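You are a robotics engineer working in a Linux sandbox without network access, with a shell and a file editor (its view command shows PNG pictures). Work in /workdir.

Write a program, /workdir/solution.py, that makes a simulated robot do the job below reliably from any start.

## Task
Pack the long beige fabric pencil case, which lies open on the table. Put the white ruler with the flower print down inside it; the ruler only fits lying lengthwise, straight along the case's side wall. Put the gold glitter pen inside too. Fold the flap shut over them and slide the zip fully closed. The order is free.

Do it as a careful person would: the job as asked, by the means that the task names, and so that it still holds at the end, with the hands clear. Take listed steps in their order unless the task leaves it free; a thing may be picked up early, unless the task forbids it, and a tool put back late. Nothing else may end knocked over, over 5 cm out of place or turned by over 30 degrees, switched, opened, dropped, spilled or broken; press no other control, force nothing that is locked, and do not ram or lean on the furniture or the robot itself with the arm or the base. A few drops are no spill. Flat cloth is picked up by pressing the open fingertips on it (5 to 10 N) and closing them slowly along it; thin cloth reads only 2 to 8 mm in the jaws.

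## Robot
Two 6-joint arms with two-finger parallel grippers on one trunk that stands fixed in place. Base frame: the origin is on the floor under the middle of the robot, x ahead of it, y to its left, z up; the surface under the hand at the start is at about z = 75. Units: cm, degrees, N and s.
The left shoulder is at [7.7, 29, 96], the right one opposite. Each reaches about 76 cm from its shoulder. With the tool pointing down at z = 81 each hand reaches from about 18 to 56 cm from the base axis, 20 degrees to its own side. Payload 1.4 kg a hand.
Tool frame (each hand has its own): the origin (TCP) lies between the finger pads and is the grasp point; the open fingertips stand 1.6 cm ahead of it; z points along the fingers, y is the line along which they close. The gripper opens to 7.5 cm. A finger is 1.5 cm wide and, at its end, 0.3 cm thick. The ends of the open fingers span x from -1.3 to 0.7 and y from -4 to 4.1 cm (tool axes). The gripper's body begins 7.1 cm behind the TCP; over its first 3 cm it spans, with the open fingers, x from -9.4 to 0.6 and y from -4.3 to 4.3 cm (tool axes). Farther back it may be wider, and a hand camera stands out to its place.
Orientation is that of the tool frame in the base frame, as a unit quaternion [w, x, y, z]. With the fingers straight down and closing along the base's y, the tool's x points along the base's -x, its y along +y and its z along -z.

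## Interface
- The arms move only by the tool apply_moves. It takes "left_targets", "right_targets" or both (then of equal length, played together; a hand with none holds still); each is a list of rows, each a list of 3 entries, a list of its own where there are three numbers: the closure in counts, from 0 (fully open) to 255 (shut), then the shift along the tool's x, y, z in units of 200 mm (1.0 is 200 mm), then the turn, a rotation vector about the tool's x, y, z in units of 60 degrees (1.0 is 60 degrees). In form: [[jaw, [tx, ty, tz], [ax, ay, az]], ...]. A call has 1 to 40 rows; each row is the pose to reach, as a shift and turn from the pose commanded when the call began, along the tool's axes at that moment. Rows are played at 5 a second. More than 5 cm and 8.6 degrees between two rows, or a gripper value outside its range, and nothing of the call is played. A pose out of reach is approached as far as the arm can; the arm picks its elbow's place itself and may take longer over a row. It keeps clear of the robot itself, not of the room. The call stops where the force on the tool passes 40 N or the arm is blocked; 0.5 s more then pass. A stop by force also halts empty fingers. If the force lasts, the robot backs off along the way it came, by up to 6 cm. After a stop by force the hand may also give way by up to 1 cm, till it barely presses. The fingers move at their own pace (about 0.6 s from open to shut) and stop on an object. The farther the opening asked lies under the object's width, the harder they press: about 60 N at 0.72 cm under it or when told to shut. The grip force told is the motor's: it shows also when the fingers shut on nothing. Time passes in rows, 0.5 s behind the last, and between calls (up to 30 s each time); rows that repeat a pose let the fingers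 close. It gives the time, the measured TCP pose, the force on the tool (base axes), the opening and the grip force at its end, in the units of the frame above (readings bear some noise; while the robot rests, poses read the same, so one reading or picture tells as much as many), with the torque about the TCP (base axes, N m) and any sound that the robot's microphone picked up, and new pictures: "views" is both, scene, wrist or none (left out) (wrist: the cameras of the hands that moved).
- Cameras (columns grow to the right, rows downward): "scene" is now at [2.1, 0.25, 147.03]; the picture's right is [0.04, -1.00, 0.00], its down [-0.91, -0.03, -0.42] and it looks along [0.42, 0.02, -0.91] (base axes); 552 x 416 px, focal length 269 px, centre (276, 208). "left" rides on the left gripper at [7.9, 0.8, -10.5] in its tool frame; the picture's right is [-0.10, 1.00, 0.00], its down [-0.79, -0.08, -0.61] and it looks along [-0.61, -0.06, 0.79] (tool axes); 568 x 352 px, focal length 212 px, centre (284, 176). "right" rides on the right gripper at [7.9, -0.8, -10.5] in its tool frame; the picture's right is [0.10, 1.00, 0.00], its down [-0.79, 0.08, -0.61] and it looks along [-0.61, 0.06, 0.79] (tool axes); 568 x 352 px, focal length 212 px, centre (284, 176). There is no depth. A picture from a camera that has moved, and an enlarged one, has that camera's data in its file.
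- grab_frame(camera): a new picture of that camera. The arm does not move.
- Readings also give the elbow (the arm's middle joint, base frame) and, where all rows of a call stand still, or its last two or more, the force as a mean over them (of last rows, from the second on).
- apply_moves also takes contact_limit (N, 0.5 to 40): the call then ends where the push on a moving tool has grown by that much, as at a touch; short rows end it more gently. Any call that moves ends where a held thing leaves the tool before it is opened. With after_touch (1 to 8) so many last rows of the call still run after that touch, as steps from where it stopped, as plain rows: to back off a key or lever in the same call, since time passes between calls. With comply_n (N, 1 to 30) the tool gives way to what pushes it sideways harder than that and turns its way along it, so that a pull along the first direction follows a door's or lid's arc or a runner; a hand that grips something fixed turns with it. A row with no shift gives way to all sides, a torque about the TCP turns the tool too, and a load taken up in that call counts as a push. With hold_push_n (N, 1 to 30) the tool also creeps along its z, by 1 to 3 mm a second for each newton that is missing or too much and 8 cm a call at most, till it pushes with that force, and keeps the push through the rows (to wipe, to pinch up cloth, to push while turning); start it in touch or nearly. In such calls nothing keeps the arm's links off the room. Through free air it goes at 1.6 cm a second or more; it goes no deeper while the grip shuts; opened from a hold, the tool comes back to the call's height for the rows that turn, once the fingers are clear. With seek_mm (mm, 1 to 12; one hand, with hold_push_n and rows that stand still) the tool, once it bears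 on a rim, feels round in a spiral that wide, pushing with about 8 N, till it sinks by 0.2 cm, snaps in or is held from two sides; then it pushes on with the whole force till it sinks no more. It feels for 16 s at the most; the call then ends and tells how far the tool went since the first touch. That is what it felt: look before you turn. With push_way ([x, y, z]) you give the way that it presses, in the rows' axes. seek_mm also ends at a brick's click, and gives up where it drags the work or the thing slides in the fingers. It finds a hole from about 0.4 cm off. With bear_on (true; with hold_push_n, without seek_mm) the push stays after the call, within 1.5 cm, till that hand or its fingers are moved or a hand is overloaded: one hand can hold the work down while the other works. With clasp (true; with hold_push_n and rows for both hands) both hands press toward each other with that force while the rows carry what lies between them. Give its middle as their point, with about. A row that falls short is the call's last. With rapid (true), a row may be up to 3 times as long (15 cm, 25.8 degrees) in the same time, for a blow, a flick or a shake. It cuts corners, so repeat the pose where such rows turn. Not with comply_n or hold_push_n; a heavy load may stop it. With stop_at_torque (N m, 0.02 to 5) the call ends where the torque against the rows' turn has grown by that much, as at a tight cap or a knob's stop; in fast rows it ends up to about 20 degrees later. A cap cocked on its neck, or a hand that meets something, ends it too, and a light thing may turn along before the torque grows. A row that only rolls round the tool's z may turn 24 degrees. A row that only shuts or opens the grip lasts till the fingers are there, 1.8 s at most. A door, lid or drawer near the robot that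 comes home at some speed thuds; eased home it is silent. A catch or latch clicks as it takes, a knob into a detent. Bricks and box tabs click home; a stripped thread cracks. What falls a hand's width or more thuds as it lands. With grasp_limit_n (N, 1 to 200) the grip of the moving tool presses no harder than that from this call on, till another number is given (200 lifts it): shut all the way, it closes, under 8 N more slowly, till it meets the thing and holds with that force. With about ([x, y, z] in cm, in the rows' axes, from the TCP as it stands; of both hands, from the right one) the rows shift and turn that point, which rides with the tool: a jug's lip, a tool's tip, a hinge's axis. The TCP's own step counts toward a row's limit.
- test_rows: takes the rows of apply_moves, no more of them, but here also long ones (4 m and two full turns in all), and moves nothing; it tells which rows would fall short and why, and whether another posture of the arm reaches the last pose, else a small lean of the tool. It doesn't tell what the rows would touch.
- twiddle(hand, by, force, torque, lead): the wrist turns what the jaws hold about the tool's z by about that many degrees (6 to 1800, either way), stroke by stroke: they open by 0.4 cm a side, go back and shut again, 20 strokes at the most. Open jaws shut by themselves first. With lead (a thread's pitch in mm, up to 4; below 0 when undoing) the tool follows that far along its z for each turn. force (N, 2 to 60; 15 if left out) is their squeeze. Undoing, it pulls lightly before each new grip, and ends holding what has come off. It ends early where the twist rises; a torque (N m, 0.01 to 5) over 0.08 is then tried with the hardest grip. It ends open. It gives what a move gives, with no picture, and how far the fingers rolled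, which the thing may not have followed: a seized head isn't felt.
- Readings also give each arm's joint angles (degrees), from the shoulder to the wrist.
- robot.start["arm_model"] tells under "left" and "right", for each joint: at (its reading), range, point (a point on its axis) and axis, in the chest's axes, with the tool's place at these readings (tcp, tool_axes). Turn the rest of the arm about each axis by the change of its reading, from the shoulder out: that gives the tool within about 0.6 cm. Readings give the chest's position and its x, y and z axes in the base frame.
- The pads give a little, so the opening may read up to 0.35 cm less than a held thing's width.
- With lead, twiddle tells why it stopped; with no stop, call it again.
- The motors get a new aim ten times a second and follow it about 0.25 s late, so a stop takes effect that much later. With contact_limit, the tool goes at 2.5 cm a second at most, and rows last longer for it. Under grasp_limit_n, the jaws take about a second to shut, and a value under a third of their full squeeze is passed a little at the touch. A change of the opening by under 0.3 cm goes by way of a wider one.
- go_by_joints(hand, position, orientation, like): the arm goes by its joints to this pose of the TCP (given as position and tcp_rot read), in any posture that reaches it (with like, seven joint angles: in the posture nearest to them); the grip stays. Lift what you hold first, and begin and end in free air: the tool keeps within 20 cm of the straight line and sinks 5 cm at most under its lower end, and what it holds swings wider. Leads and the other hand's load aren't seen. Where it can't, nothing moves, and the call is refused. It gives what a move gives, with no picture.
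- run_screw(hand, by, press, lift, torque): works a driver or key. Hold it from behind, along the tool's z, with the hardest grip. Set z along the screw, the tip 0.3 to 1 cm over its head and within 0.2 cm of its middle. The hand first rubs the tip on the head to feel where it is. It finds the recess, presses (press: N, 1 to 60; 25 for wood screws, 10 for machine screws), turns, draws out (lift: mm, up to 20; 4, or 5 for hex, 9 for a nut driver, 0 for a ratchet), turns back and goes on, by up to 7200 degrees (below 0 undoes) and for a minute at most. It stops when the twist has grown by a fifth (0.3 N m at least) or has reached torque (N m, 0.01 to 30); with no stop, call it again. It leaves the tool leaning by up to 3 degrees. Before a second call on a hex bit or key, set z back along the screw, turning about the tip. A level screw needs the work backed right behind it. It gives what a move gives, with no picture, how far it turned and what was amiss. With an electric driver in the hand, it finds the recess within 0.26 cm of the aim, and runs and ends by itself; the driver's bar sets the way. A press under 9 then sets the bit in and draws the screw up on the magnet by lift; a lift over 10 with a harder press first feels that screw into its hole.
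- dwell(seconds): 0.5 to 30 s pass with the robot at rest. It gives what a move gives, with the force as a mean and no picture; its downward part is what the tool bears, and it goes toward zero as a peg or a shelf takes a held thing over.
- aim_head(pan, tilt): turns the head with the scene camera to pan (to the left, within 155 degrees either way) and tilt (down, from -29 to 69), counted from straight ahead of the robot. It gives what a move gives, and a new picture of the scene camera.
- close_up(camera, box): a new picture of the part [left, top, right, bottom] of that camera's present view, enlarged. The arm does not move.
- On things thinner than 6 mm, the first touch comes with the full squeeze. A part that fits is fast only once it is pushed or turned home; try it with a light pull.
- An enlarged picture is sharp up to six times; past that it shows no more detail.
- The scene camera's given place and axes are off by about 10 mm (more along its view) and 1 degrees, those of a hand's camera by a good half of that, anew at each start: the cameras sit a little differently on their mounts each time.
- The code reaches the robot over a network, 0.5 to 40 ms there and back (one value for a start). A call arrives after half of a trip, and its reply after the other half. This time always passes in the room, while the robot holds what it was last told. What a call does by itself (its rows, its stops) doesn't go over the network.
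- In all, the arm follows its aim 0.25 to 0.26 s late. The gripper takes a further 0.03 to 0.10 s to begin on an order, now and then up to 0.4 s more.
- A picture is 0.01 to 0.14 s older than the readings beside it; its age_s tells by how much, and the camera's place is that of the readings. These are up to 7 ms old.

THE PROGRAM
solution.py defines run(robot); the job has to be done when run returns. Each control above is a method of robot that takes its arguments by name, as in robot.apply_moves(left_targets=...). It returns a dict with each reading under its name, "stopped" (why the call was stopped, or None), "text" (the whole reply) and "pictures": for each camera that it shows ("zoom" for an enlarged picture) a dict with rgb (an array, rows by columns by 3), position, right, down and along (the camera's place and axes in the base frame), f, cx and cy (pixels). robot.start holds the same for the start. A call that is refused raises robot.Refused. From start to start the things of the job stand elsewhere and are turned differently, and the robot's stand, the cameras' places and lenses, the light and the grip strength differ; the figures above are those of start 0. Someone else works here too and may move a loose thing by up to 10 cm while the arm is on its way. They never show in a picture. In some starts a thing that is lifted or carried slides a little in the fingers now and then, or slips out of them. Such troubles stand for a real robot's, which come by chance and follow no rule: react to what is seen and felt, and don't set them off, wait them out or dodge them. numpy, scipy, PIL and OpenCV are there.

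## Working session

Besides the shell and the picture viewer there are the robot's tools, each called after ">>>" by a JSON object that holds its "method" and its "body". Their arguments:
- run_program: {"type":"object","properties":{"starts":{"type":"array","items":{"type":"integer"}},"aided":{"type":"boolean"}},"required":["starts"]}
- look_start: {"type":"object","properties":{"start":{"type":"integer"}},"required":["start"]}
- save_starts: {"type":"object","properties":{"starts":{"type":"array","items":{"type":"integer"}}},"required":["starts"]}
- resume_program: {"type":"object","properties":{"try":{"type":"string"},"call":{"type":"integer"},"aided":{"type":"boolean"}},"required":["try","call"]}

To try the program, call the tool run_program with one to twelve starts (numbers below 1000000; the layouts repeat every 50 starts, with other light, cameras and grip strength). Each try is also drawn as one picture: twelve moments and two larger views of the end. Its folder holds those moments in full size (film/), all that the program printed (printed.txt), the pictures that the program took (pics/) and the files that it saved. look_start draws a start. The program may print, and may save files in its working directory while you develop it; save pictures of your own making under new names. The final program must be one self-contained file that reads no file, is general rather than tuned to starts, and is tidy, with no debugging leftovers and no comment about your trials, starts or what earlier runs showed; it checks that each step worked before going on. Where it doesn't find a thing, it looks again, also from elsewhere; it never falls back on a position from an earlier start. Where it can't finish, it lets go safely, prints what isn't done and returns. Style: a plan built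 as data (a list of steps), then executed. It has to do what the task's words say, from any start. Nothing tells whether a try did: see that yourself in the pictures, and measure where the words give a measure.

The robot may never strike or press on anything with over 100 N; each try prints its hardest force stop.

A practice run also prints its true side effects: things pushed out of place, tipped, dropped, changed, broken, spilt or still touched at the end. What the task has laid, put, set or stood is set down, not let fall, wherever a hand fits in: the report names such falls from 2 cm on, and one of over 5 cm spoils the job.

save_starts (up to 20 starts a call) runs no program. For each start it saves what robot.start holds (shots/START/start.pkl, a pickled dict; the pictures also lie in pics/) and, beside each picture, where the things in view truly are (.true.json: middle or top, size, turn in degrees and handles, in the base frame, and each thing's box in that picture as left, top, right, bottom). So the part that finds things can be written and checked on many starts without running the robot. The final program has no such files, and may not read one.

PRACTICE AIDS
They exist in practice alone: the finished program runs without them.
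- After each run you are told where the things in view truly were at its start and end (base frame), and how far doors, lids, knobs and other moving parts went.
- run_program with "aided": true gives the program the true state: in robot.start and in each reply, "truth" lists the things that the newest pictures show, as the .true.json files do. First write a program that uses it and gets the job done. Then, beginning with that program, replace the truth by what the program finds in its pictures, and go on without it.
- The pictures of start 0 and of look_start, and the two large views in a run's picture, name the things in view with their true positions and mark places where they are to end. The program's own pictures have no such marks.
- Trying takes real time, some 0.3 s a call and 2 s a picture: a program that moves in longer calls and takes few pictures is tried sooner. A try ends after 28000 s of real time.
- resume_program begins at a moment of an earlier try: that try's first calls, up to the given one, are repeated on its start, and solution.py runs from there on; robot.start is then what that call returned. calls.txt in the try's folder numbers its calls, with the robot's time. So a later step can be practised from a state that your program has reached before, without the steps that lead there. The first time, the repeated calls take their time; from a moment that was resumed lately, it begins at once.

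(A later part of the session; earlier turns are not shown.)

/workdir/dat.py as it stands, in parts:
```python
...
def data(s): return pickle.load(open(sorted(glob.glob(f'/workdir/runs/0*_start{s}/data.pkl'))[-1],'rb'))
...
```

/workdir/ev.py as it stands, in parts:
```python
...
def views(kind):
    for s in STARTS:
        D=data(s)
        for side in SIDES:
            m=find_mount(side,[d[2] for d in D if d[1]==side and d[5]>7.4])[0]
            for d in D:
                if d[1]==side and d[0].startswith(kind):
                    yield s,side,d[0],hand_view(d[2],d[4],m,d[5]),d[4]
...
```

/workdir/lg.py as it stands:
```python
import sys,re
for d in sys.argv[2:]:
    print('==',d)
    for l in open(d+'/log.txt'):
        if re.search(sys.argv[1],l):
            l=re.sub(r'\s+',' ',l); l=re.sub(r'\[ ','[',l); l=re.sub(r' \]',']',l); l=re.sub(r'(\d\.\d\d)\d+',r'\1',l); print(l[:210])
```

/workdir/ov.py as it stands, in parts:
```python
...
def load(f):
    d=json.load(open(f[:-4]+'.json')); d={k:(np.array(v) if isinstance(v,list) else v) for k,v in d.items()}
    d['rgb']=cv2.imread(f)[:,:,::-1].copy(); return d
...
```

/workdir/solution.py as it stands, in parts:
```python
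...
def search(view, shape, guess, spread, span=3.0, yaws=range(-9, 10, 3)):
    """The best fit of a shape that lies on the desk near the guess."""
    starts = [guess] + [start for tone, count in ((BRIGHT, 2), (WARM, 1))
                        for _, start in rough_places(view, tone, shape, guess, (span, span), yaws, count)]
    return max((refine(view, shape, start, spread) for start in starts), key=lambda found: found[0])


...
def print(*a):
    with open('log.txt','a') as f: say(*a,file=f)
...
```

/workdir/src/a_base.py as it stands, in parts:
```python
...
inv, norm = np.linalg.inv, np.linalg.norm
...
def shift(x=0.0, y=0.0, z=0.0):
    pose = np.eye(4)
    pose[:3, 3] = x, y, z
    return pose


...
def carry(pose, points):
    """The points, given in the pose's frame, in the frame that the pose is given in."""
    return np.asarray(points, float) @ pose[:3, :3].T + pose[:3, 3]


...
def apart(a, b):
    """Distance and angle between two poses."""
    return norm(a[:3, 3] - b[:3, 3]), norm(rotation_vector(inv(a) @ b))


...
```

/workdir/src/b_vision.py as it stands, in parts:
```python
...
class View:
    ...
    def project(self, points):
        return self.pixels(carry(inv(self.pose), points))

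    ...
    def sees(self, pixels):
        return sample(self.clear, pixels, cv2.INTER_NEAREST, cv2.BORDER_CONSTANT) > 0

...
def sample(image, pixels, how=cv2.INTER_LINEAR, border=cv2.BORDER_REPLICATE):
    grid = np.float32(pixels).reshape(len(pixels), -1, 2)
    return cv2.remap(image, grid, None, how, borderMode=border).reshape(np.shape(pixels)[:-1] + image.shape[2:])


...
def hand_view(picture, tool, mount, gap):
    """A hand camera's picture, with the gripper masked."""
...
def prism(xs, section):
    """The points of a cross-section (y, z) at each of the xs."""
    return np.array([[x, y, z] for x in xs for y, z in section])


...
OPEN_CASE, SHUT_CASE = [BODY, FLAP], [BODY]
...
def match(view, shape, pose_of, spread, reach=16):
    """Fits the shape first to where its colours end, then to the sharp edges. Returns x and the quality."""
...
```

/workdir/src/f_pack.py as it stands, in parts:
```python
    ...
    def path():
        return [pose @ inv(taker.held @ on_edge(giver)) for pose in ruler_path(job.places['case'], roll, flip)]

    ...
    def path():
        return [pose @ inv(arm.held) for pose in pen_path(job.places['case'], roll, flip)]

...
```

```bash
cd /workdir && cp final_051.py solution.py; python - <<'E'
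import glob,re
for d in sorted(glob.glob('runs/056_*')):
    print('==',d); last=None
    try: f=open(d+'/log.txt')
    except: continue
    for l in f:
        l=re.sub(r'\s+',' ',l); l=re.sub(r' at \[.*?\]','',l); l=re.sub(r'(\d\.\d)\d+',r'\1',l)
        if re.search(r'^ pen in|relay|TROUBLE',l) and l!=last: print(l[:80]); last=l
E
ls -la runs/056_*/data.pkl
```

```text
== runs/056_start53
relay pen 17.0 right [0, -3, 0, 0] 
 pen in case [ 1.8 -7.8 0.5] z[0. 1.1] yaw 16 tilt 90 
relay pen 15.5 right [0, 0, 0, 0] 
 pen in case [-1.4 -5.6 0.6] z[-0.2 1.4] yaw 0 tilt 45 
relay pen 2.4 right [0, 0, 0, -26] 
 pen in case [ 1.4 -7.2 0.5] z[0. 1.1] yaw -13 tilt 90 
relay pen 14.2 right [0, -3, 0, 0] 
 pen in case [ 9. -3.3 3.1] z[-0.2 6.4] yaw -52 tilt 144 
relay pen 17.0 right [0, -3, 0, 0] 
 pen in case [ 1.8 -7.0 0.6 ] z[0. 1.2] yaw -3 tilt 0 
relay pen 10.5 right [180, -3, 0, 0] 
 pen in case [ 0.7 -7.1 0.5 ] z[0. 1.1] yaw -1 tilt 90 
relay pen 10.2 right [0, -3, 0, 0] 
 pen in case [ 3.7 -0.3 2.8 ] z[0.5 5.1] yaw -4 tilt 91 
== runs/056_start57
relay pen 20.0 right [0, 0, 0, 0] 
 pen in case [ 6.3 -10.6 0.5 ] z[0. 1.1] yaw 2 tilt 90 
relay pen 17.0 left [0, -3, 0, 0] 
 pen in case [ 3.2 -1.1 4. ] z[3. 5.1] yaw 7 tilt 21 
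relay pen 8.0 right [180, -3, 0, 0] 
TROUBLE the fingers missed the pen 
relay pen -2.1 right [180, -5.5, 10, 0] 
 pen in case [ 2.2 -8.2 3.3 ] z[-0.2 6.9] yaw 81 tilt 151 
relay pen 20.0 left [180, 0, 0, 0] 
 pen in case [-3.1 -7.9 0.5 ] z[0. 1.1] yaw -12 tilt 90 
relay pen 18.3 right [180, 0, 0, 0] 
 pen in case [-0.7 0.8 4.5 ] z[4. 5.1] yaw -25 tilt 90 
relay pen 9.6 right [180, 0, 0, 0] 
TROUBLE the fingers missed the pen 
relay pen 9.0 right [180, 0, 0, 0] 
 pen in case [ 5.6 -0.9 4.1 ] z[3.1 5. ] yaw 8 tilt 3 
relay pen 9.8 right [180, 0, 0, 0] 
TROUBLE the fingers missed the pen 
relay pen -1.5 right [180, -3, 10, 0] 
TROUBLE the right arm stopped short: stopped in row 7 (right hand): the held thi
relay pen -3.3 right [180, -5.5, 10, 0] 
TROUBLE the pen slipped out 
== runs/056_start62
relay pen 17.9 right [0, 0, 0, 0] 
 pen in case [5.4 7.0 2.6 ] z[-0.3 5.6] yaw 65 tilt 140 
relay pen 17.1 right [0, 0, 0, 0] 
 pen in case [14.6 2.0 0.5 ] z[0. 1.1] yaw 81 tilt 90 
relay pen 17.0 right [0, 3, 0, 0] 
TROUBLE the fingers missed the pen 
relay pen 19.1 right [0, 0, 0, 0] 
 pen in case [-2.1 7.0 2.7 ] z[-0.1 5.4] yaw 61 tilt 100 
relay pen 7.0 right [0, 0, 0, 26] 
 pen in case [5.2 7.2 0.5 ] z[0. 1.1] yaw 25 tilt 90 
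relay pen 20.0 right [0, 0, 0, 0] 
 pen in case [ 0.0 -7.1 0.6 ] z[-0.2 1.4] yaw 31 tilt 45 
relay pen 16.9 left [180, 0, 0, 0] 
 pen in case [ 4.7 -9.4 0.5 ] z[-0.2 1.3] yaw -7 tilt 117 
relay pen 17.5 left [0, 0, 0, 0] 
 pen in case [ 0.7 -5.6 0.5 ] z[0. 1.1] yaw 5 tilt 90 
== runs/056_start66
relay pen 20.0 right [0, 0, 0, 0] 
TROUBLE the pen is not where it was 
relay pen 18.9 right [180, 0, 0, 0] 
 pen in case [ 0.7 -9.4 0.6 ] z[-0.2 1.4] yaw -12 tilt 45 
relay pen 20.0 left [180, 0, 0, 0] 
 pen in case [-0.4 7.5 0.5 ] z[-0.2 1.3] yaw 33 tilt 117 
relay pen 20.0 left [180, 0, 0, 0] 
 pen in case [-3.2 -8.3 0.6 ] z[-0.2 1.4] yaw -15 tilt 45 
relay pen 19.9 right [0, 0, 0, 0] 
 pen in case [3.8 1.8 4.6 ] z[3.8 5.4] yaw 5 tilt 45 
relay pen 6.0 left [180, 0, 10, 0] 
TROUBLE the fingers missed the pen 
relay pen 6.1 left [180, -3, 0, 0] 
TROUBLE the fingers missed the pen 
relay pen 6.5 left [180, -3, 0, 0] 
TROUBLE the fingers missed the pen 
== runs/056_start71
relay pen 20.0 left [180, 0, 0, 0] 
TROUBLE the pen is not where it was 
relay pen 20.0 right [180, 0, 0, 0] 
 pen in case [-4.7 -4.5 0.5 ] z[-0.3 1.3] yaw -16 tilt 135 
relay pen 0.6 right [180, -5.5, 0, -26] 
 pen in case [-4.7 0.8 4.5 ] z[3.7 5.3] yaw -6 tilt 135 
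relay pen 8.1 left [0, 0, 0, 0] 
TROUBLE the fingers missed the pen 
relay pen 9.0 left [0, 0, 0, 0] 
TROUBLE the fingers missed the pen 
relay pen 9.5 left [0, 0, 0, 0] 
TROUBLE the fingers missed the pen 
== runs/056_start76
relay pen 20.0 left [180, 0, 0, 0] 
 pen in case [1.2 1.0 4.6 ] z[4. 5.2] yaw 4 tilt 0 
relay pen -1.2 left [180, 0, -10, 0] 
TROUBLE the fingers missed the pen 
relay pen -1.9 left [180, 0, -10, 0] 
TROUBLE the fingers missed the pen 
relay pen -2.9 left [0, 0, 20, 0] 
TROUBLE the fingers missed the pen 
== runs/056_start79
relay pen 13.1 right [180, -5.5, 0, 0] 
 pen in case [-6.1 1.2 4.6 ] z[4. 5.2] yaw -23 tilt 0 
relay pen 14.5 left [0, 5.5, 0, 0] 
 pen in case [ 2.8 20.5 -71.5 ] z[-75. -67.9] yaw -57 tilt 154 
relay pen -inf left [0, 0, -10, 0] 
TROUBLE the pen is out of reach 
relay pen -inf left [0, 0, -10, 0] 
TROUBLE the pen is out of reach 
relay pen -inf left [0, 0, -10, 0] 
TROUBLE the pen is out of reach 
== runs/056_start83
relay pen 14.7 right [0, 0, 0, 0] 
 pen in case [ 5.0 -2.9 5.2 ] z[3.9 6.5] yaw -49 tilt 85 
relay pen 4.7 right [180, -5.5, -10, 0] 
 pen in case [4.6 1.6 4.6 ] z[3.8 5.4] yaw 0 tilt 45 
relay pen 6.0 right [180, 0, 10, 0] 
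TROUBLE the fingers missed the pen 
relay pen 6.0 right [180, 0, 10, 0] 
TROUBLE the fingers missed the pen 
relay pen 6.4 right [180, -3, 0, 0] 
TROUBLE the fingers missed the pen 
== runs/056_start87
relay pen 20.0 right [180, 0, 0, 0] 
TROUBLE the pen is not where it was 
relay pen 20.0 right [0, 0, 0, 0] 
 pen in case [ 5.7 -0.9 3.2 ] z[0.5 5.8] yaw 3 tilt 91 
relay pen -0.5 left [0, -5.5, 0, 0] 
 pen in case [ 90. -24. -74.4] z[-75. -73.8] yaw -83 tilt 0 
relay pen -inf left [0, 0, -10, 0] 
TROUBLE the pen is out of reach 
relay pen -inf left [0, 0, -10, 0] 
TROUBLE the pen is out of reach 
relay pen -inf left [0, 0, -10, 0] 
TROUBLE the pen is out of reach 
== runs/056_start91
 pen in case [16.4 -9.4 0.6] z[0. 1.2] yaw -65 tilt 0 
relay pen 20.0 right [0, 0, 0, 0] 
 pen in case [4.6 5.2 0.5] z[-0.3 1.3] yaw -1 tilt 135 
relay pen -19.5 right [180, -5.5, 30, -26] 
TROUBLE the pen slipped out 
relay pen -14.9 right [180, -5.5, 20, -26] 
 pen in case [7.6 3.5 4.1 ] z[1.3 6.9] yaw -87 tilt 47 
relay pen -22.5 right [180, -5.5, 30, 26] 
 pen in case [0.2 4.3 0.5 ] z[0. 1.1] yaw 0 tilt 90 
relay pen -inf left [0, 0, -10, 0] 
TROUBLE the pen is out of reach 
relay pen -inf left [0, 0, -10, 0] 
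TROUBLE the pen is out of reach 
relay pen -inf left [0, 0, -10, 0] 
TROUBLE the pen is out of reach 
== runs/056_start94
 pen in case [14.0 14.0 0.6 ] z[0. 1.2] yaw 81 tilt 0 
relay pen 20.0 right [0, 0, 0, 0] 
 pen in case [14.2 -6.0 0.6 ] z[-0.2 1.4] yaw 55 tilt 45 
relay pen 20.0 left [180, 0, 0, 0] 
 pen in case [-5.7 -0.2 3.1 ] z[0.5 5.8] yaw 10 tilt 92 
relay pen 11.1 left [180, 5.5, 0, 0] 
TROUBLE the left arm stopped short: stopped in row 14 (left hand): the held thin
relay pen 20.0 left [180, 0, 0, 0] 
 pen in case [-0.8 -4.7 0.6 ] z[-0.2 1.4] yaw -1 tilt 45 
relay pen -inf left [0, 0, -10, 0] 
TROUBLE the pen is out of reach 
relay pen -inf left [0, 0, -10, 0] 
TROUBLE the pen is out of reach 
relay pen -inf left [0, 0, -10, 0] 
TROUBLE the pen is out of reach 
-rw-r--r-- 1 agent agent 24120670 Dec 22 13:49 runs/056_start53/data.pkl
-rw-r--r-- 1 agent agent 21106461 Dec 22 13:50 runs/056_start57/data.pkl
-rw-r--r-- 1 agent agent 24120528 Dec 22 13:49 runs/056_start62/data.pkl
-rw-r--r-- 1 agent agent 15074336 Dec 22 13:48 runs/056_start66/data.pkl
-rw-r--r-- 1 agent agent  9044226 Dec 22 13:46 runs/056_start71/data.pkl
-rw-r--r-- 1 agent agent  6029541 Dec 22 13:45 runs/056_start76/data.pkl
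-rw-r--r-- 1 agent agent  9036566 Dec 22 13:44 runs/056_start79/data.pkl
-rw-r--r-- 1 agent agent  9045382 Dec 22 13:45 runs/056_start83/data.pkl
-rw-r--r-- 1 agent agent  9034633 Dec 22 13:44 runs/056_start87/data.pkl
-rw-r--r-- 1 agent agent 12059769 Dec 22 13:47 runs/056_start91/data.pkl
-rw-r--r-- 1 agent agent 12054842 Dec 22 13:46 runs/056_start94/data.pkl
```

```bash
cd /workdir && for s in 79 87; do python lg.py 'gripped|lifted|DROP' runs/056_start$s | tail -3 | cut -c1-170; done; cat > t70.py <<'E'
import sys,glob,pickle; sys.path.insert(0,'src')
from d_find import *
from multiprocessing import Pool
def prep(d):
    D=pickle.load(open(d+'/data.pkl','rb')); out=[]
    for e in D:
        vs=[]
        guess=e['case']
        guess=D[0]['case']@inv(D[0]['true_case'])@e['true_case']
        for v in e['views']:
            view=hand_view(v['picture'],v['tool'],v['mount'],7.5)
            q,pose=search(view,OPEN_CASE,guess,[1,1,.25,.7,.7,3],2)
            vs.append(dict(picture=v['picture'],tool=v['tool'],mount=v['mount'],case=pose,q=q))
        pens=sorted([v for v in e['views'] if v['pen'] is not None],key=lambda v:v['button'])
        pen=inv(e['true_case'])@pens[-1]['pen'] if pens else None
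        out.append(dict(run=d[14:],tag=e['tag'],views=vs,pen=pen,button=bool(pens) and pens[-1]['button'],moved=apart(D[0]['true_case'],e['true_case'])))
    return out
if __name__=='__main__':
    with Pool(6) as p: R=sum(p.map(prep,[f[:-9] for f in sorted(glob.glob('runs/056_*/data.pkl'))]),[])
    pickle.dump(R,open('/tmp/pens.pkl','wb'))
    for k,e in enumerate(R): print(k,e['run'],e['tag'],None if e['pen'] is None else e['pen'][:3,3].round(1),e['button'],np.round([v['q'] for v in e['views']],2),np.round(e['moved'],1))
E
nproc; python t70.py
```

```text
 [226s] gripped l gap 1.00 miss [-0.27 0.13 -0.22] | pen in case [-6.18 1.36 4.6] z[4. 5.3] yaw -23 tilt 1 err(tool) [0. 2.02 -0.98] | case [-0.7 -1.79 -0.04] -1 t0 flap 
 [228s] lifted l gap 1.00 miss [-0.02 0.23 -0.17] | pen in case [-6.08 1.37 12.4] z[11.8 13.1] yaw -24 tilt 1 err(tool) [-0.23 1.82 -0.92] | case [-0.7 -1.79 -0.04] -1 t0
DROP 1 
 [242s] gripped l gap 1.16 miss [-0.08 0.07 -0.12] | pen in case [5.82 -1. 3.2] z[0.5 5.8] yaw 4 tilt 91 err(tool) [0.24 1.21 -0.55] | case [0.18 -1.28 -0.28] 1 t0 flap 1
 [244s] lifted l gap 1.16 miss [0.08 -0.04 -0.14] | pen in case [3.74 -0.89 10.5] z[7.9 13.2] yaw 4 tilt 91 err(tool) [0.51 1.17 -0.37] | case [0.18 -1.28 -0.28] 1 t0 fla
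DROP 1 
2
0 53 ref [ 0.9 -7.9  0.1] True [0.93 0.9  0.96 0.98 0.96] [0. 0.]
1 53 0 [ 1.8 -7.8 -0. ] True [0.98 0.89 0.96 0.98 0.96] [0. 0.]
2 53 1 [-1.4 -5.6  0.1] True [0.97 0.88 0.95 0.98 0.99] [0. 0.]
3 53 2 [ 1.4 -7.2 -0. ] True [0.97 0.68 0.95 0.99 0.94] [0. 0.]
4 53 3 [ 8.9 -3.1  2.6] True [0.9  0.69 0.93 0.96 0.95] [0. 0.]
5 53 4 [ 1.9 -7.1  0.1] True [0.97 0.7  0.95 0.98 0.88] [0.4 2. ]
6 53 5 [ 0.8 -7.1 -0. ] True [0.94 0.81 0.97 0.96 0.9 ] [0.4 2. ]
7 53 6 [ 3.9 -0.3  2.3] True [0.97 0.7  0.95 0.96 0.99] [0.4 2. ]
8 57 ref [ 2.4 14.2  0.1] True [0.98 0.97 1.   0.97 0.99] [0. 0.]
9 57 0 [  6.3 -10.7  -0. ] True [0.99 0.96 1.   0.99 0.98] [0. 0.]
10 57 1 [ 3.3 -1.2  3.5] True [0.98 0.95 1.   0.99 1.  ] [0. 0.]
11 57 2 [ 2.3 -8.   2.8] True [0.99 0.94 0.98 0.95 0.97] [0.2 3. ]
12 57 3 [-3.1 -8.  -0. ] True [0.95 0.96 0.99 0.93 0.99] [0.2 3. ]
13 57 4 [-0.8  0.9  4. ] True [0.98 0.9  0.94 0.97 0.96] [0.2 3. ]
14 57 5 [ 5.7 -1.   3.6] True [1.   0.98 0.96 0.99 0.98] [0.1 8. ]
15 62 ref [14.6 -6.4  0.1] True [0.99 0.97 1.   0.96 0.98] [0. 0.]
16 62 0 [5.4 6.9 2.1] True [0.98 0.95 0.99 0.94 0.96] [0. 0.]
17 62 1 [14.6  2.1 -0. ] True [0.94 0.94 1.   0.96 0.89] [0. 0.]
18 62 2 [-2.2  6.9  2.2] True [0.98 0.91 0.99 0.95 0.97] [0. 0.]
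19 62 3 [ 5.3  7.2 -0. ] True [1.   0.95 1.   0.95 0.94] [0. 0.]
20 62 4 [ 0.1 -7.1  0.1] True [0.99 0.95 0.98 0.95 0.98] [0. 0.]
21 62 5 [ 4.8 -9.5 -0. ] True [0.99 0.99 0.94 1.   0.91] [3. 8.]
22 62 6 [ 0.8 -5.7 -0. ] True [1.   0.94 0.92 0.99 0.84] [3. 8.]
23 66 ref [ 13.3 -10.3   0.1] True [0.99 0.99 0.98 0.99 0.99] [0. 0.]
24 66 0 [ 0.7 -9.5  0.1] True [0.98 1.   0.98 0.99 1.  ] [0. 0.]
25 66 1 [-0.4  7.5 -0. ] True [1.   1.   0.98 0.99 0.99] [0. 0.]
26 66 2 [-3.3 -8.4  0.1] True [0.99 0.99 0.98 0.97 0.99] [0. 0.]
27 66 3 [3.8 1.8 4.1] True [0.98 0.92 0.86 0.98 0.98] [0. 0.]
28 71 ref [ -1.1 -11.7   0.1] True [0.99 1.   1.   1.   0.95] [0. 0.]
29 71 0 [-4.7 -4.6 -0. ] True [0.97 0.95 0.99 0.95 0.93] [0. 0.]
30 71 1 [-4.7  0.8  4. ] True [0.98 0.98 0.97 0.96 0.76] [0.2 1. ]
31 76 ref [ 19.  -16.    0.1] True [0.97 0.94 0.99 0.9  0.75] [0. 0.]
32 76 0 [1.3 1.  4.1] True [0.93 0.79 0.94 0.7  0.71] [0. 0.]
33 79 ref [-17.7 -11.6   0.1] True [0.99 0.99 1.   0.99 1.  ] [0. 0.]
34 79 0 [-6.2  1.3  4.1] True [0.98 0.96 0.98 0.97 0.99] [0. 0.]
35 79 1 [  3.   20.3 -72. ] False [0.99 1.   0.96 0.99 1.  ] [0. 0.]
36 83 ref [-13.6  17.2   0.1] True [0.99 0.92 0.97 1.   1.  ] [0. 0.]
37 83 0 [ 5.1 -3.   4.7] True [0.96 0.91 0.95 0.98 0.96] [0. 0.]
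38 83 1 [4.6 1.6 4.1] True [0.99 0.93 0.99 0.99 0.87] [0. 0.]
39 87 ref [10.1 20.8  0.1] True [0.96 0.92 0.99 1.   0.99] [0. 0.]
40 87 0 [ 5.9 -0.9  2.7] True [0.95 0.88 0.96 0.99 0.96] [0. 0.]
41 87 1 [ 90. -24. -75.] False [0.98 0.88 0.99 0.99 0.99] [0. 0.]
42 91 ref [15.8 -9.2  0.1] True [0.94 0.98 0.98 0.96 0.98] [0. 0.]
43 91 0 [ 4.6  5.2 -0. ] True [0.96 0.98 1.   0.96 0.96] [0. 0.]
44 91 1 [7.7 3.5 3.6] True [0.91 0.96 0.9  0.92 0.87] [0.9 2. ]
45 91 2 [ 0.2  4.3 -0. ] True [0.97 0.97 0.98 0.97 0.95] [0.9 2. ]
46 94 ref [13.8 13.8  0.1] True [0.94 0.97 0.97 0.86 0.99] [0. 0.]
47 94 0 [14.2 -6.1  0.1] True [0.9  0.96 0.99 0.92 0.99] [0. 0.]
48 94 1 [-5.9 -0.3  2.6] True [0.9  0.94 0.97 0.9  0.99] [0. 0.]
49 94 2 [-0.8 -4.7  0.1] True [0.94 0.99 0.98 0.88 0.99] [0.7 3. ]
```

```bash
cd /workdir && cat > t71.py <<'E'
import sys,glob,pickle; sys.path.insert(0,'src')
from d_find import *
R=pickle.load(open('/tmp/pens.pkl','rb'))
rows=[]
for k in map(int,sys.argv[1:]):
    e=R[k]; row=[]
    for v in e['views'][::2]:
        view=hand_view(v['picture'],v['tool'],v['mount'],7.5)
        lg=np.log(view.soft+12); w=lg@np.float32([1,0,-1]); r=lg@np.float32([1,-1,0])
        band=prism(np.arange(-8,8.1,.5),[(y,4) for y in (.8,1.2,1.6)])
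        px=view.project(carry(v['case'],band)); w0=np.median(sample(w,px)); r0=np.median(sample(r,px))
        im=np.uint8(view.rgb[:,:,::-1]); m=np.uint8(np.clip(np.dstack([0*w,(w-w0)*500,(r-r0)*1000]),0,255))
        for p in view.project(carry(v['case']@e['pen'],[[-8.2,0,.55],[8.2,0,.55]])): cv2.circle(m,p.astype(int).tolist(),2,(255,255,255),-1)
        row+= [im[:240,154:414],m[:240,154:414]]
    rows.append(np.hstack(row))
cv2.imwrite('m.png',np.vstack(rows))
E
python t71.py 7 10 27 32 44
```

```text
(no output)
```

View /workdir/m.png

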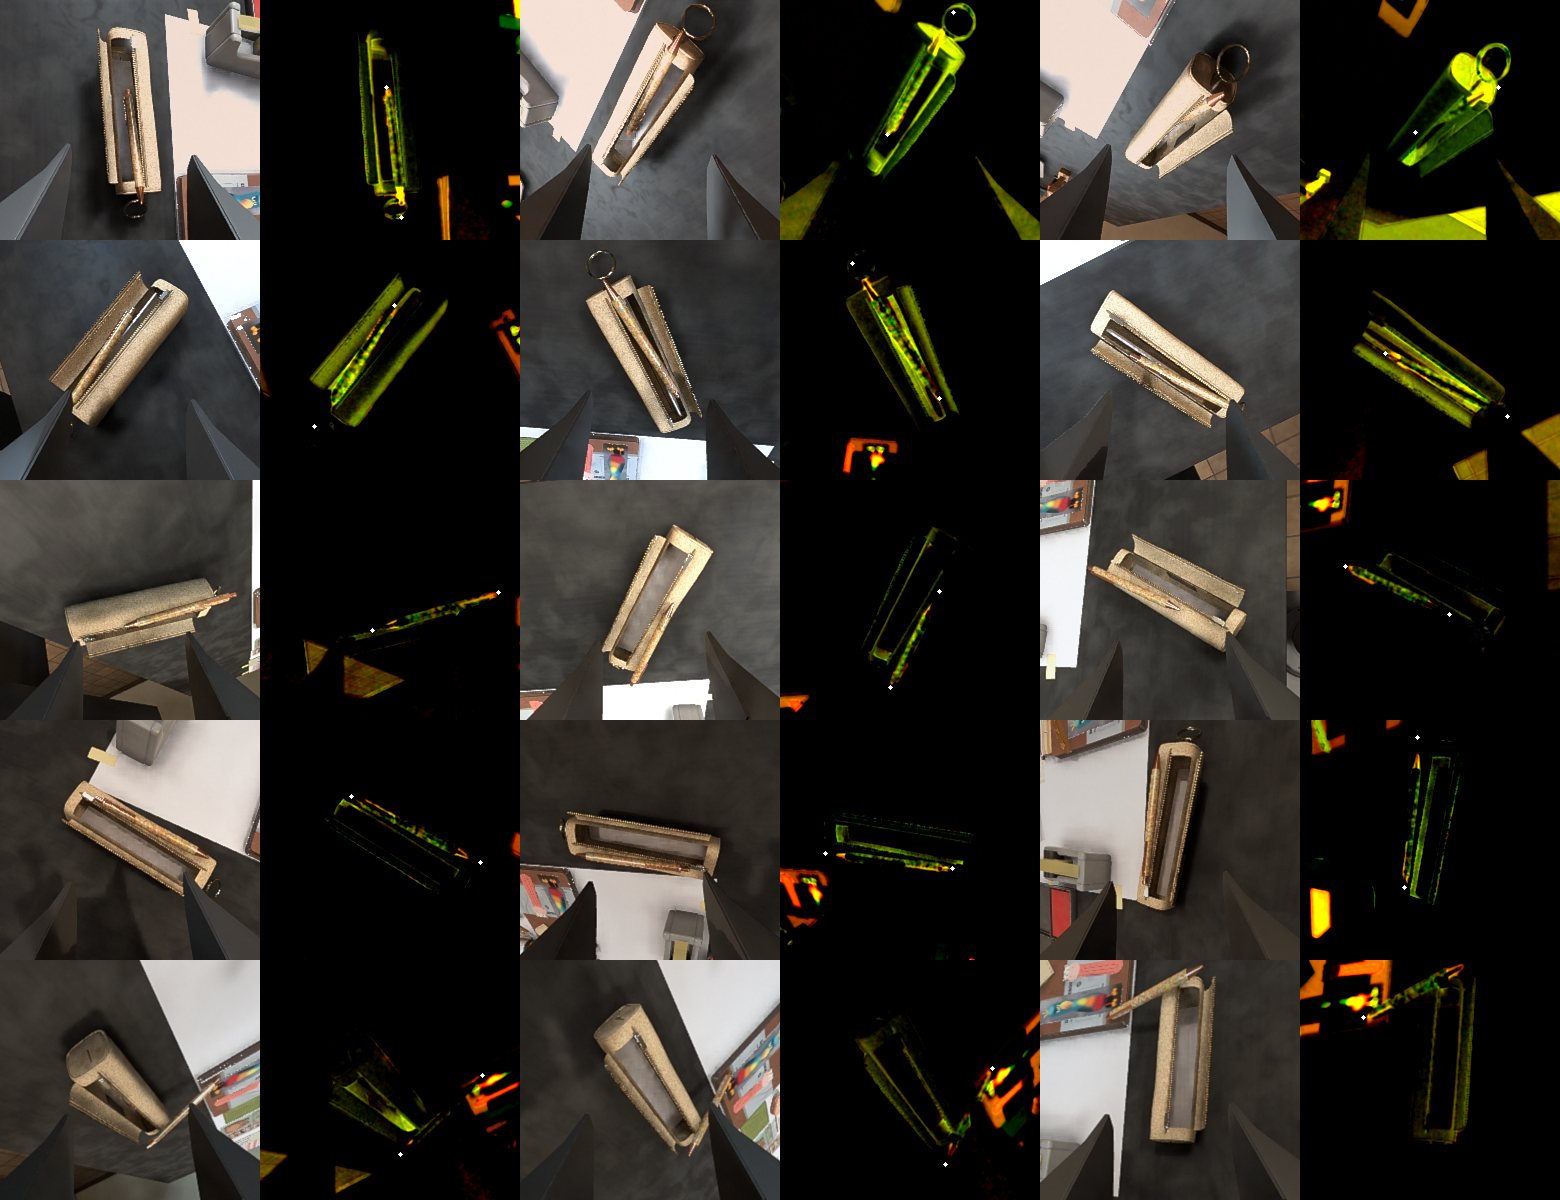

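```bash
cd /workdir && cat > t72.py <<'E'
import sys,glob,pickle; sys.path.insert(0,'src')
from d_find import *
R=pickle.load(open('/tmp/pens.pkl','rb'))
def V(v):
    view=hand_view(v['picture'],v['tool'],v['mount'],7.5); view.pose=inv(v['case'])@view.pose; return view
def news(view,old):
    sq=prism((-9,9),[(-3,3.5),(3,3.5)])
    H=cv2.getPerspectiveTransform(np.float32(old.project(sq)),np.float32(view.project(sq)))
    M=np.float32([[.33,2,4],[.33,0,-4],[.33,-2,0]])
    a,b=[np.log(cv2.GaussianBlur(im,(0,0),1.2)+12)@M for im in (view.rgb,cv2.warpPerspective(old.rgb,H,view.clear.shape[::-1]))]
    d=np.min([norm(a-np.roll(b,s,(0,1)),axis=2) for s in itertools.product(range(-2,3),repeat=2)],0)
    band=prism(np.arange(-8,8.1,.5),[(y,4) for y in (.8,1.2,1.6)])
    w0=np.median(sample(b[...,1].copy(),view.project(band)))
    return np.clip(d/.25-.3,0,1)*np.clip((a[...,1]-w0)/.3+1,0,1)
if __name__=='__main__':
  rows=[]
  for k in map(int,sys.argv[1:]):
    e=R[k]; ref=[r for r in R if r['run']==e['run']][0]; row=[]
    for v,o in list(zip(e['views'],ref['views']))[::2]:
        view=V(v); m=np.uint8(np.dstack([news(view,V(o))*255]*3)); im=np.uint8(view.rgb[:,:,::-1])
        for p in view.project(carry(e['pen'],[[-8.2,0,.55],[8.2,0,.55]])): cv2.circle(m,p.astype(int).tolist(),2,(0,0,255),-1)
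        row+= [im[:240,154:414],m[:240,154:414]]
    rows.append(np.hstack(row))
  cv2.imwrite('m.png',np.vstack(rows))
E
python t72.py 7 14 32 44
```

```text
(no output)
```

View /workdir/m.png

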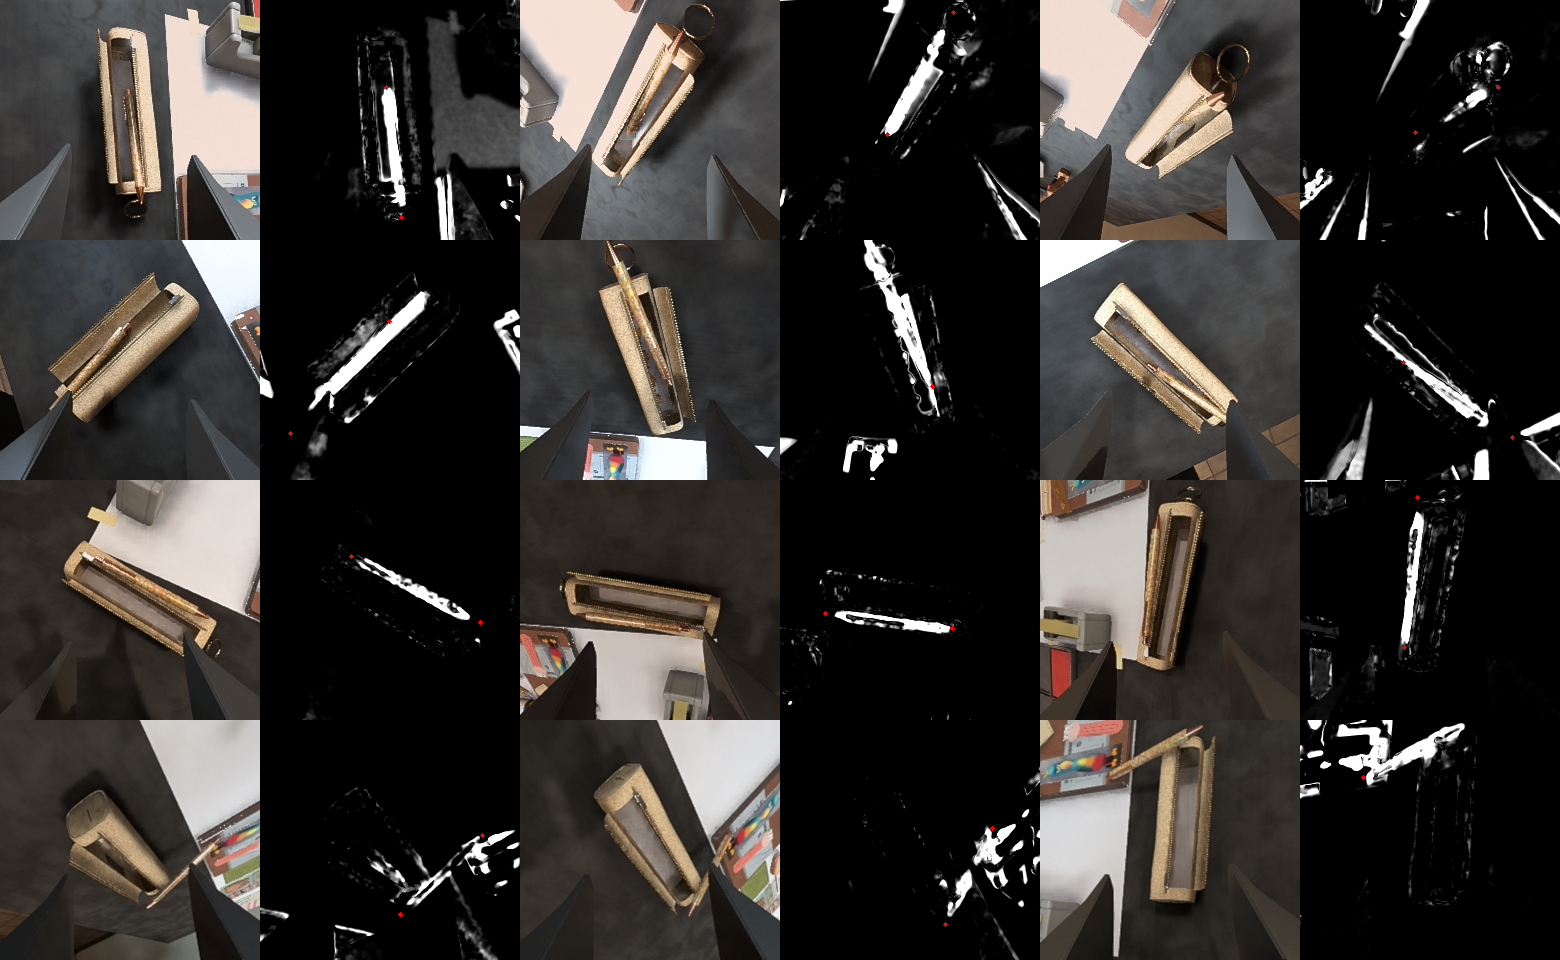

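```bash
cd /workdir && grep -h "survey pen" runs/055_start12/log.txt runs/055_start16/log.txt | cut -c1-100 | head -20; python - <<'E'
import glob,re,numpy as np
r=[]
for f in glob.glob('runs/0[45]*/log.txt'):
    for l in open(f):
        m=re.match(r'survey pen \[(.*)\]',l)
        if m: r.append(max(map(float,m[1].split())))
print(np.histogram(r,np.arange(1,2.05,.05)))
E
cat > t73.py <<'E'
import sys,glob,pickle,time; sys.path.insert(0,'src')
from d_find import *
R=pickle.load(open('/tmp/pens.pkl','rb'))

def new_gold(view, case, old, old_case):
    def colours(image):
        return np.log(cv2.GaussianBlur(image, (0, 0), 1.2) + 12) @ np.float32([(0.33, 2, 4), (0.33, 0, -4), (0.33, -2, 0)])
    def warped(now, then, z):
        square = prism((-9, 9), [(-3, z), (3, z)])
        warp = cv2.getPerspectiveTransform(*(np.float32(v.project(carry(pose, square))) for v, pose in ((old, then), (view, now))))
        return colours(cv2.warpPerspective(old.rgb, warp, view.clear.shape[::-1]))
    seen, before = colours(view.rgb), [warped(case, old_case, 3.5), warped(old_case, old_case, 0.5)]
    change = np.min([norm(seen - np.roll(b, s, (0, 1)), axis=2) for b in before[:NW] for s in itertools.product((-2, 0, 2), repeat=2)], 0)
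    fabric = np.median(sample(before[0], view.project(carry(case, prism(range(-8, 9), [(1.2, 4)]))))[:, 1])
    return cv2.GaussianBlur(np.clip(change / TH - 0.3, 0, 1) * np.clip((seen[..., 1] - fabric) / WS + W0, 0, 1), (0, 0), BL)

def fit_line(views, maps, case):
    def votes(points):
        pixels = [view.project(carry(case, points)) for view in views]
        seen = [view.sees(p) for view, p in zip(views, pixels)]
        return sum(sample(m, p) * s for m, p, s in zip(maps, pixels, seen)) / (sum(seen) + 0.5)
    def rated(lines):
        lines[:, 3:] /= norm(lines[:, 3:], axis=1, keepdims=True) + 1e-9
        points = lines[:, None, :3] + np.linspace(-7, 7, 15)[:, None] * lines[:, None, 3:]
        return votes(points).mean(1) + np.minimum(points[..., 2].min(1) - 0.5, 0)
    rng = np.random.default_rng(0)
    grid = np.mgrid[-20:20:0.5, -15:15:0.5, 0.5:7:0.5].reshape(3, 80, -1).transpose(1, 2, 0)
    hot = grid.reshape(-1, 3)[np.argsort(-votes(grid).ravel())[:400]]
    a, b = rng.choice(hot, (2, 6000))
    lines = np.c_[a + rng.uniform(0, 1, (6000, 1)) * (b - a), b - a][norm(b-a,axis=1)>2]
    for size in np.geomspace(1, 0.1, 10):
        lines = np.repeat(lines[np.argsort(-rated(lines))[:30]], 50, 0)
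        lines += size * rng.normal(size=lines.shape) * ([0.3] * 3 + [0.05] * 3)
        lines[:, :3] += size * rng.normal(size=(len(lines), 1)) * lines[:, 3:]
    r = rated(lines)
    return r.max(), lines[r.argmax()], rated
NW,TH,WS,W0,BL=2,.25,.3,1,2
for a in sys.argv[1:]: exec(a)
if __name__=='__main__':
  bad=0
  for k,e in enumerate(R):
    if e['tag']=='ref': continue
    ref=[r for r in R if r['run']==e['run']][0]; views=[];maps=[]; t=time.time()
    for v,o in zip(e['views'],ref['views']):
        view,old=(hand_view(v['picture'],v['tool'],v['mount'],7.5) for v in (v,o))
        maps.append(new_gold(view,v['case'],old,o['case'])); view.pose=inv(v['case'])@view.pose; views.append(view)
    s,l,rated=fit_line(views,maps,np.eye(4))
    P=e['pen']@shift(z=.55); err=carry(inv(P),l[:3]); ang=np.degrees(np.arccos(abs(P[:3,0]@l[3:])))
    b=norm(err[1:])>.5 or abs(err[0])>1.5 or ang>6; bad+=b
    print(k,e['run'],P[:3,3].round(1),f'score {s:.2f} true {rated(np.r_[P[:3,3],P[:3,0]][None])[0]:.2f} err',err.round(1),f'{ang:.0f}','BAD'*int(b))
  print(bad,time.time()-t)
E
python t73.py
```

```text
survey pen [1.61 1.56 1.55]
survey pen [1.58 1.52 1.51]
survey pen [1.24 1.23 1.15]
survey pen [1.24 1.23 1.15 1.33 1.28 1.18]
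survey pen [1.32 1.31 1.13]
survey pen [1.32 1.31 1.13 1.43 1.36 1.24]
survey pen [1.36 1.11 1.37]
survey pen [1.36 1.11 1.37 1.41 1.41 1.38]
survey pen [1.32 1.23 1.2 ]
survey pen [1.32 1.23 1.2  1.41 1.35 1.18]
survey pen [1.21 1.28 1.28]
survey pen [1.21 1.28 1.28 1.39 1.34 0.9 ]
survey pen [1.25 1.25 1.19]
survey pen [1.25 1.25 1.19 1.3  1.15 1.1 ]
survey pen [1.2  1.2  1.17]
survey pen [1.2  1.2  1.17 1.4  1.34 0.94]
survey pen [1.28 1.22 1.21]
survey pen [1.28 1.22 1.21 1.41 1.33 0.94]
survey pen [1.62 1.56 1.53]
survey pen [1.6  1.54 1.51]
1 53 [ 1.8 -7.8  0.5] score 0.81 true 0.78 err [-0.5  0.2  0. ] 0 
2 53 [-1.4 -5.6  0.6] score 0.72 true 0.68 err [-0.7 -0.1 -0.1] 1 
3 53 [ 1.4 -7.2  0.5] score 0.65 true 0.53 err [-0.7 -0.5  0.9] 6 BAD
4 53 [ 9.  -3.3  3.1] score 0.79 true 0.77 err [-0.3  0.1 -0. ] 1 
5 53 [ 1.9 -7.1  0.6] score 0.70 true 0.65 err [-0.4 -0.1  0.2] 3 
6 53 [ 0.8 -7.1  0.5] score 0.66 true 0.63 err [-0.5 -0.1  0.1] 1 
7 53 [ 3.8 -0.3  2.8] score 0.63 true 0.58 err [-1.4 -0.6  1.7] 17 BAD
9 57 [  6.3 -10.7   0.5] score 0.82 true 0.79 err [-0.4  0.2  0.1] 1 
10 57 [ 3.2 -1.2  4. ] score 0.79 true 0.70 err [-1.5  0.2  0.1] 2 
11 57 [ 2.3 -8.3  3.3] score 0.85 true 0.53 err [-0.8 -0.1 -0.2] 2 
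12 57 [-3.1 -8.   0.5] score 0.77 true 0.74 err [-0.4  0.1  0. ] 0 
13 57 [-0.8  0.9  4.5] score 0.73 true 0.67 err [-0.6  0.1 -0.3] 2 
14 57 [ 5.6 -1.   4.1] score 0.82 true 0.70 err [-1.2  0.2 -0. ] 6 BAD
16 62 [5.5 7.1 2.6] score 0.84 true 0.60 err [-0.8 -0.1  0. ] 1 
17 62 [14.6  2.1  0.5] score 0.68 true 0.66 err [-0.6  0.2  0.2] 2 
18 62 [-2.2  7.   2.7] score 0.86 true 0.81 err [-0.7 -0.2 -0. ] 2 
19 62 [5.3 7.2 0.5] score 0.85 true 0.82 err [-0.3  0.3  0.4] 3 
20 62 [ 0.1 -7.1  0.6] score 0.71 true 0.69 err [-0.8  0.   0. ] 2 
21 62 [ 4.8 -9.5  0.5] score 0.83 true 0.72 err [-0.6  0.1  0.3] 2 
22 62 [ 0.8 -5.7  0.5] score 0.75 true 0.72 err [-0.6  0.1  0. ] 1 
24 66 [ 0.7 -9.5  0.6] score 0.67 true 0.64 err [-0.8 -0.1  0.2] 3 
25 66 [-0.4  7.5  0.5] score 0.77 true 0.60 err [-0.5  0.4  0. ] 1 
26 66 [-3.2 -8.4  0.6] score 0.67 true 0.63 err [-0.7  0.3 -0. ] 1 
27 66 [3.8 1.8 4.6] score 0.73 true 0.61 err [-0.7  0.3 -0.7] 2 BAD
29 71 [-4.7 -4.6  0.5] score 0.77 true 0.74 err [-0.6 -0.1  0.1] 1 
30 71 [-4.7  0.8  4.5] score 0.71 true 0.55 err [-0.2  0.2 -1.1] 1 BAD
32 76 [1.3 1.  4.6] score 0.71 true 0.61 err [-0.4 -0.1 -0.3] 5 
34 79 [-6.2  1.3  4.6] score 0.75 true 0.64 err [ 5.3 16.6 -4.1] 70 BAD
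35 79 [  2.9  20.5 -71.5] score 0.75 true -74.79 err [-44.9  34.9  58.6] 43 BAD
37 83 [ 5.  -2.9  5.2] score 0.77 true 0.70 err [-0.8  0.1 -0.2] 2 
38 83 [4.6 1.6 4.6] score 0.70 true 0.49 err [-0.6 -0.1 -0.9] 3 BAD
40 87 [ 5.7 -0.9  3.2] score 0.78 true 0.67 err [ 3.8 -0.2  1.5] 11 BAD
41 87 [ 90.  -24.  -74.4] score 0.79 true -74.90 err [-34.3 -86.1  76.7] 87 BAD
43 91 [4.6 5.2 0.5] score 0.78 true 0.75 err [-0.7 -0.3  0.4] 4 BAD
44 91 [7.7 3.7 4.1] score 0.65 true 0.61 err [-0.5  0.2 -0.2] 6 
45 91 [0.2 4.3 0.5] score 0.68 true 0.64 err [-0.4 -0.2  0.8] 6 BAD
47 94 [14.2 -6.1  0.6] score 0.79 true 0.72 err [-0.5 -0.3 -0.1] 1 
48 94 [-5.7 -0.2  3.1] score 0.72 true 0.68 err [-0.7  0.  -0.3] 8 BAD
49 94 [-0.9 -4.7  0.6] score 0.69 true 0.66 err [-0.5  0.3 -0.1] 1 
13 0.4513895511627197Traceback (most recent call last):
  File "<stdin>", line 6, in <module>
ValueError: could not convert string to float: '1.67,'
```

```bash
cd /workdir && ls && wc -l src/*.py solution.py final_051.py && diff -rq src src_051; cmp solution.py final_051.py && echo same
```

```text
__pycache__
ba.pkl
ba.py
ba2.pkl
ba2.py
build.py
dat.py
ed.py
ev.py
ev2.py
ex1.py
ex10.py
ex11.py
ex12.py
ex13.py
ex14.py
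ex15.py
ex16.py
ex2.py
ex3.py
ex4.py
ex5.py
ex6.py
ex7.py
ex8.py
ex9.py
exp48.py
exp_collect.py
exp_drop.py
exp_once.py
exp_path.py
fin.py
fin2.py
final_038.py
final_046.py
final_051.py
fingers.pkl
fr.py
inside.py
lay.py
laytab.py
lg.py
lgd.py
lib0.py
m.png
m2.png
mkexp.sh
mkpath.sh
mont.py
ov.py
pics
plot.py
reach.py
reach2.py
runs
shots
shp.py
sl.py
solution.py
src
src_036
src_045
src_051
src_v1
src_v2
start0
t1.py
t10.py
t11.py
t12.py
t13.py
t14.py
t15.py
t16.py
t17.py
t18.py
t19.py
t2.py
t20.py
t21.py
t22.py
t23.py
t24.py
t25.py
t26.py
t27.py
t3.py
t4.py
t40.py
t41.py
t42.py
t43.pkl
t43.py
t44.py
t45.py
t46.py
t47.py
t48.py
t48_after.txt
t48_before.txt
t5.py
t6.py
t60.pkl
t60.py
t61.py
t62.py
t63.py
t64.py
t65.py
t7.py
t70.py
t71.py
t72.py
t73.py
t8.py
t9.py
tab.py
views.pkl
   109 src/a_base.py
   284 src/b_vision.py
   202 src/c_arm.py
   240 src/d_find.py
   209 src/e_carry.py
    90 src/f_pack.py
   265 src/g_close.py
    62 src/h_run.py
    76 src/z_dev.py
  1406 solution.py
  1406 final_051.py
  4349 total
Files src/b_vision.py and src_051/b_vision.py differ
Files src/e_carry.py and src_051/e_carry.py differ
Files src/f_pack.py and src_051/f_pack.py differ
Files src/g_close.py and src_051/g_close.py differ
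same
```

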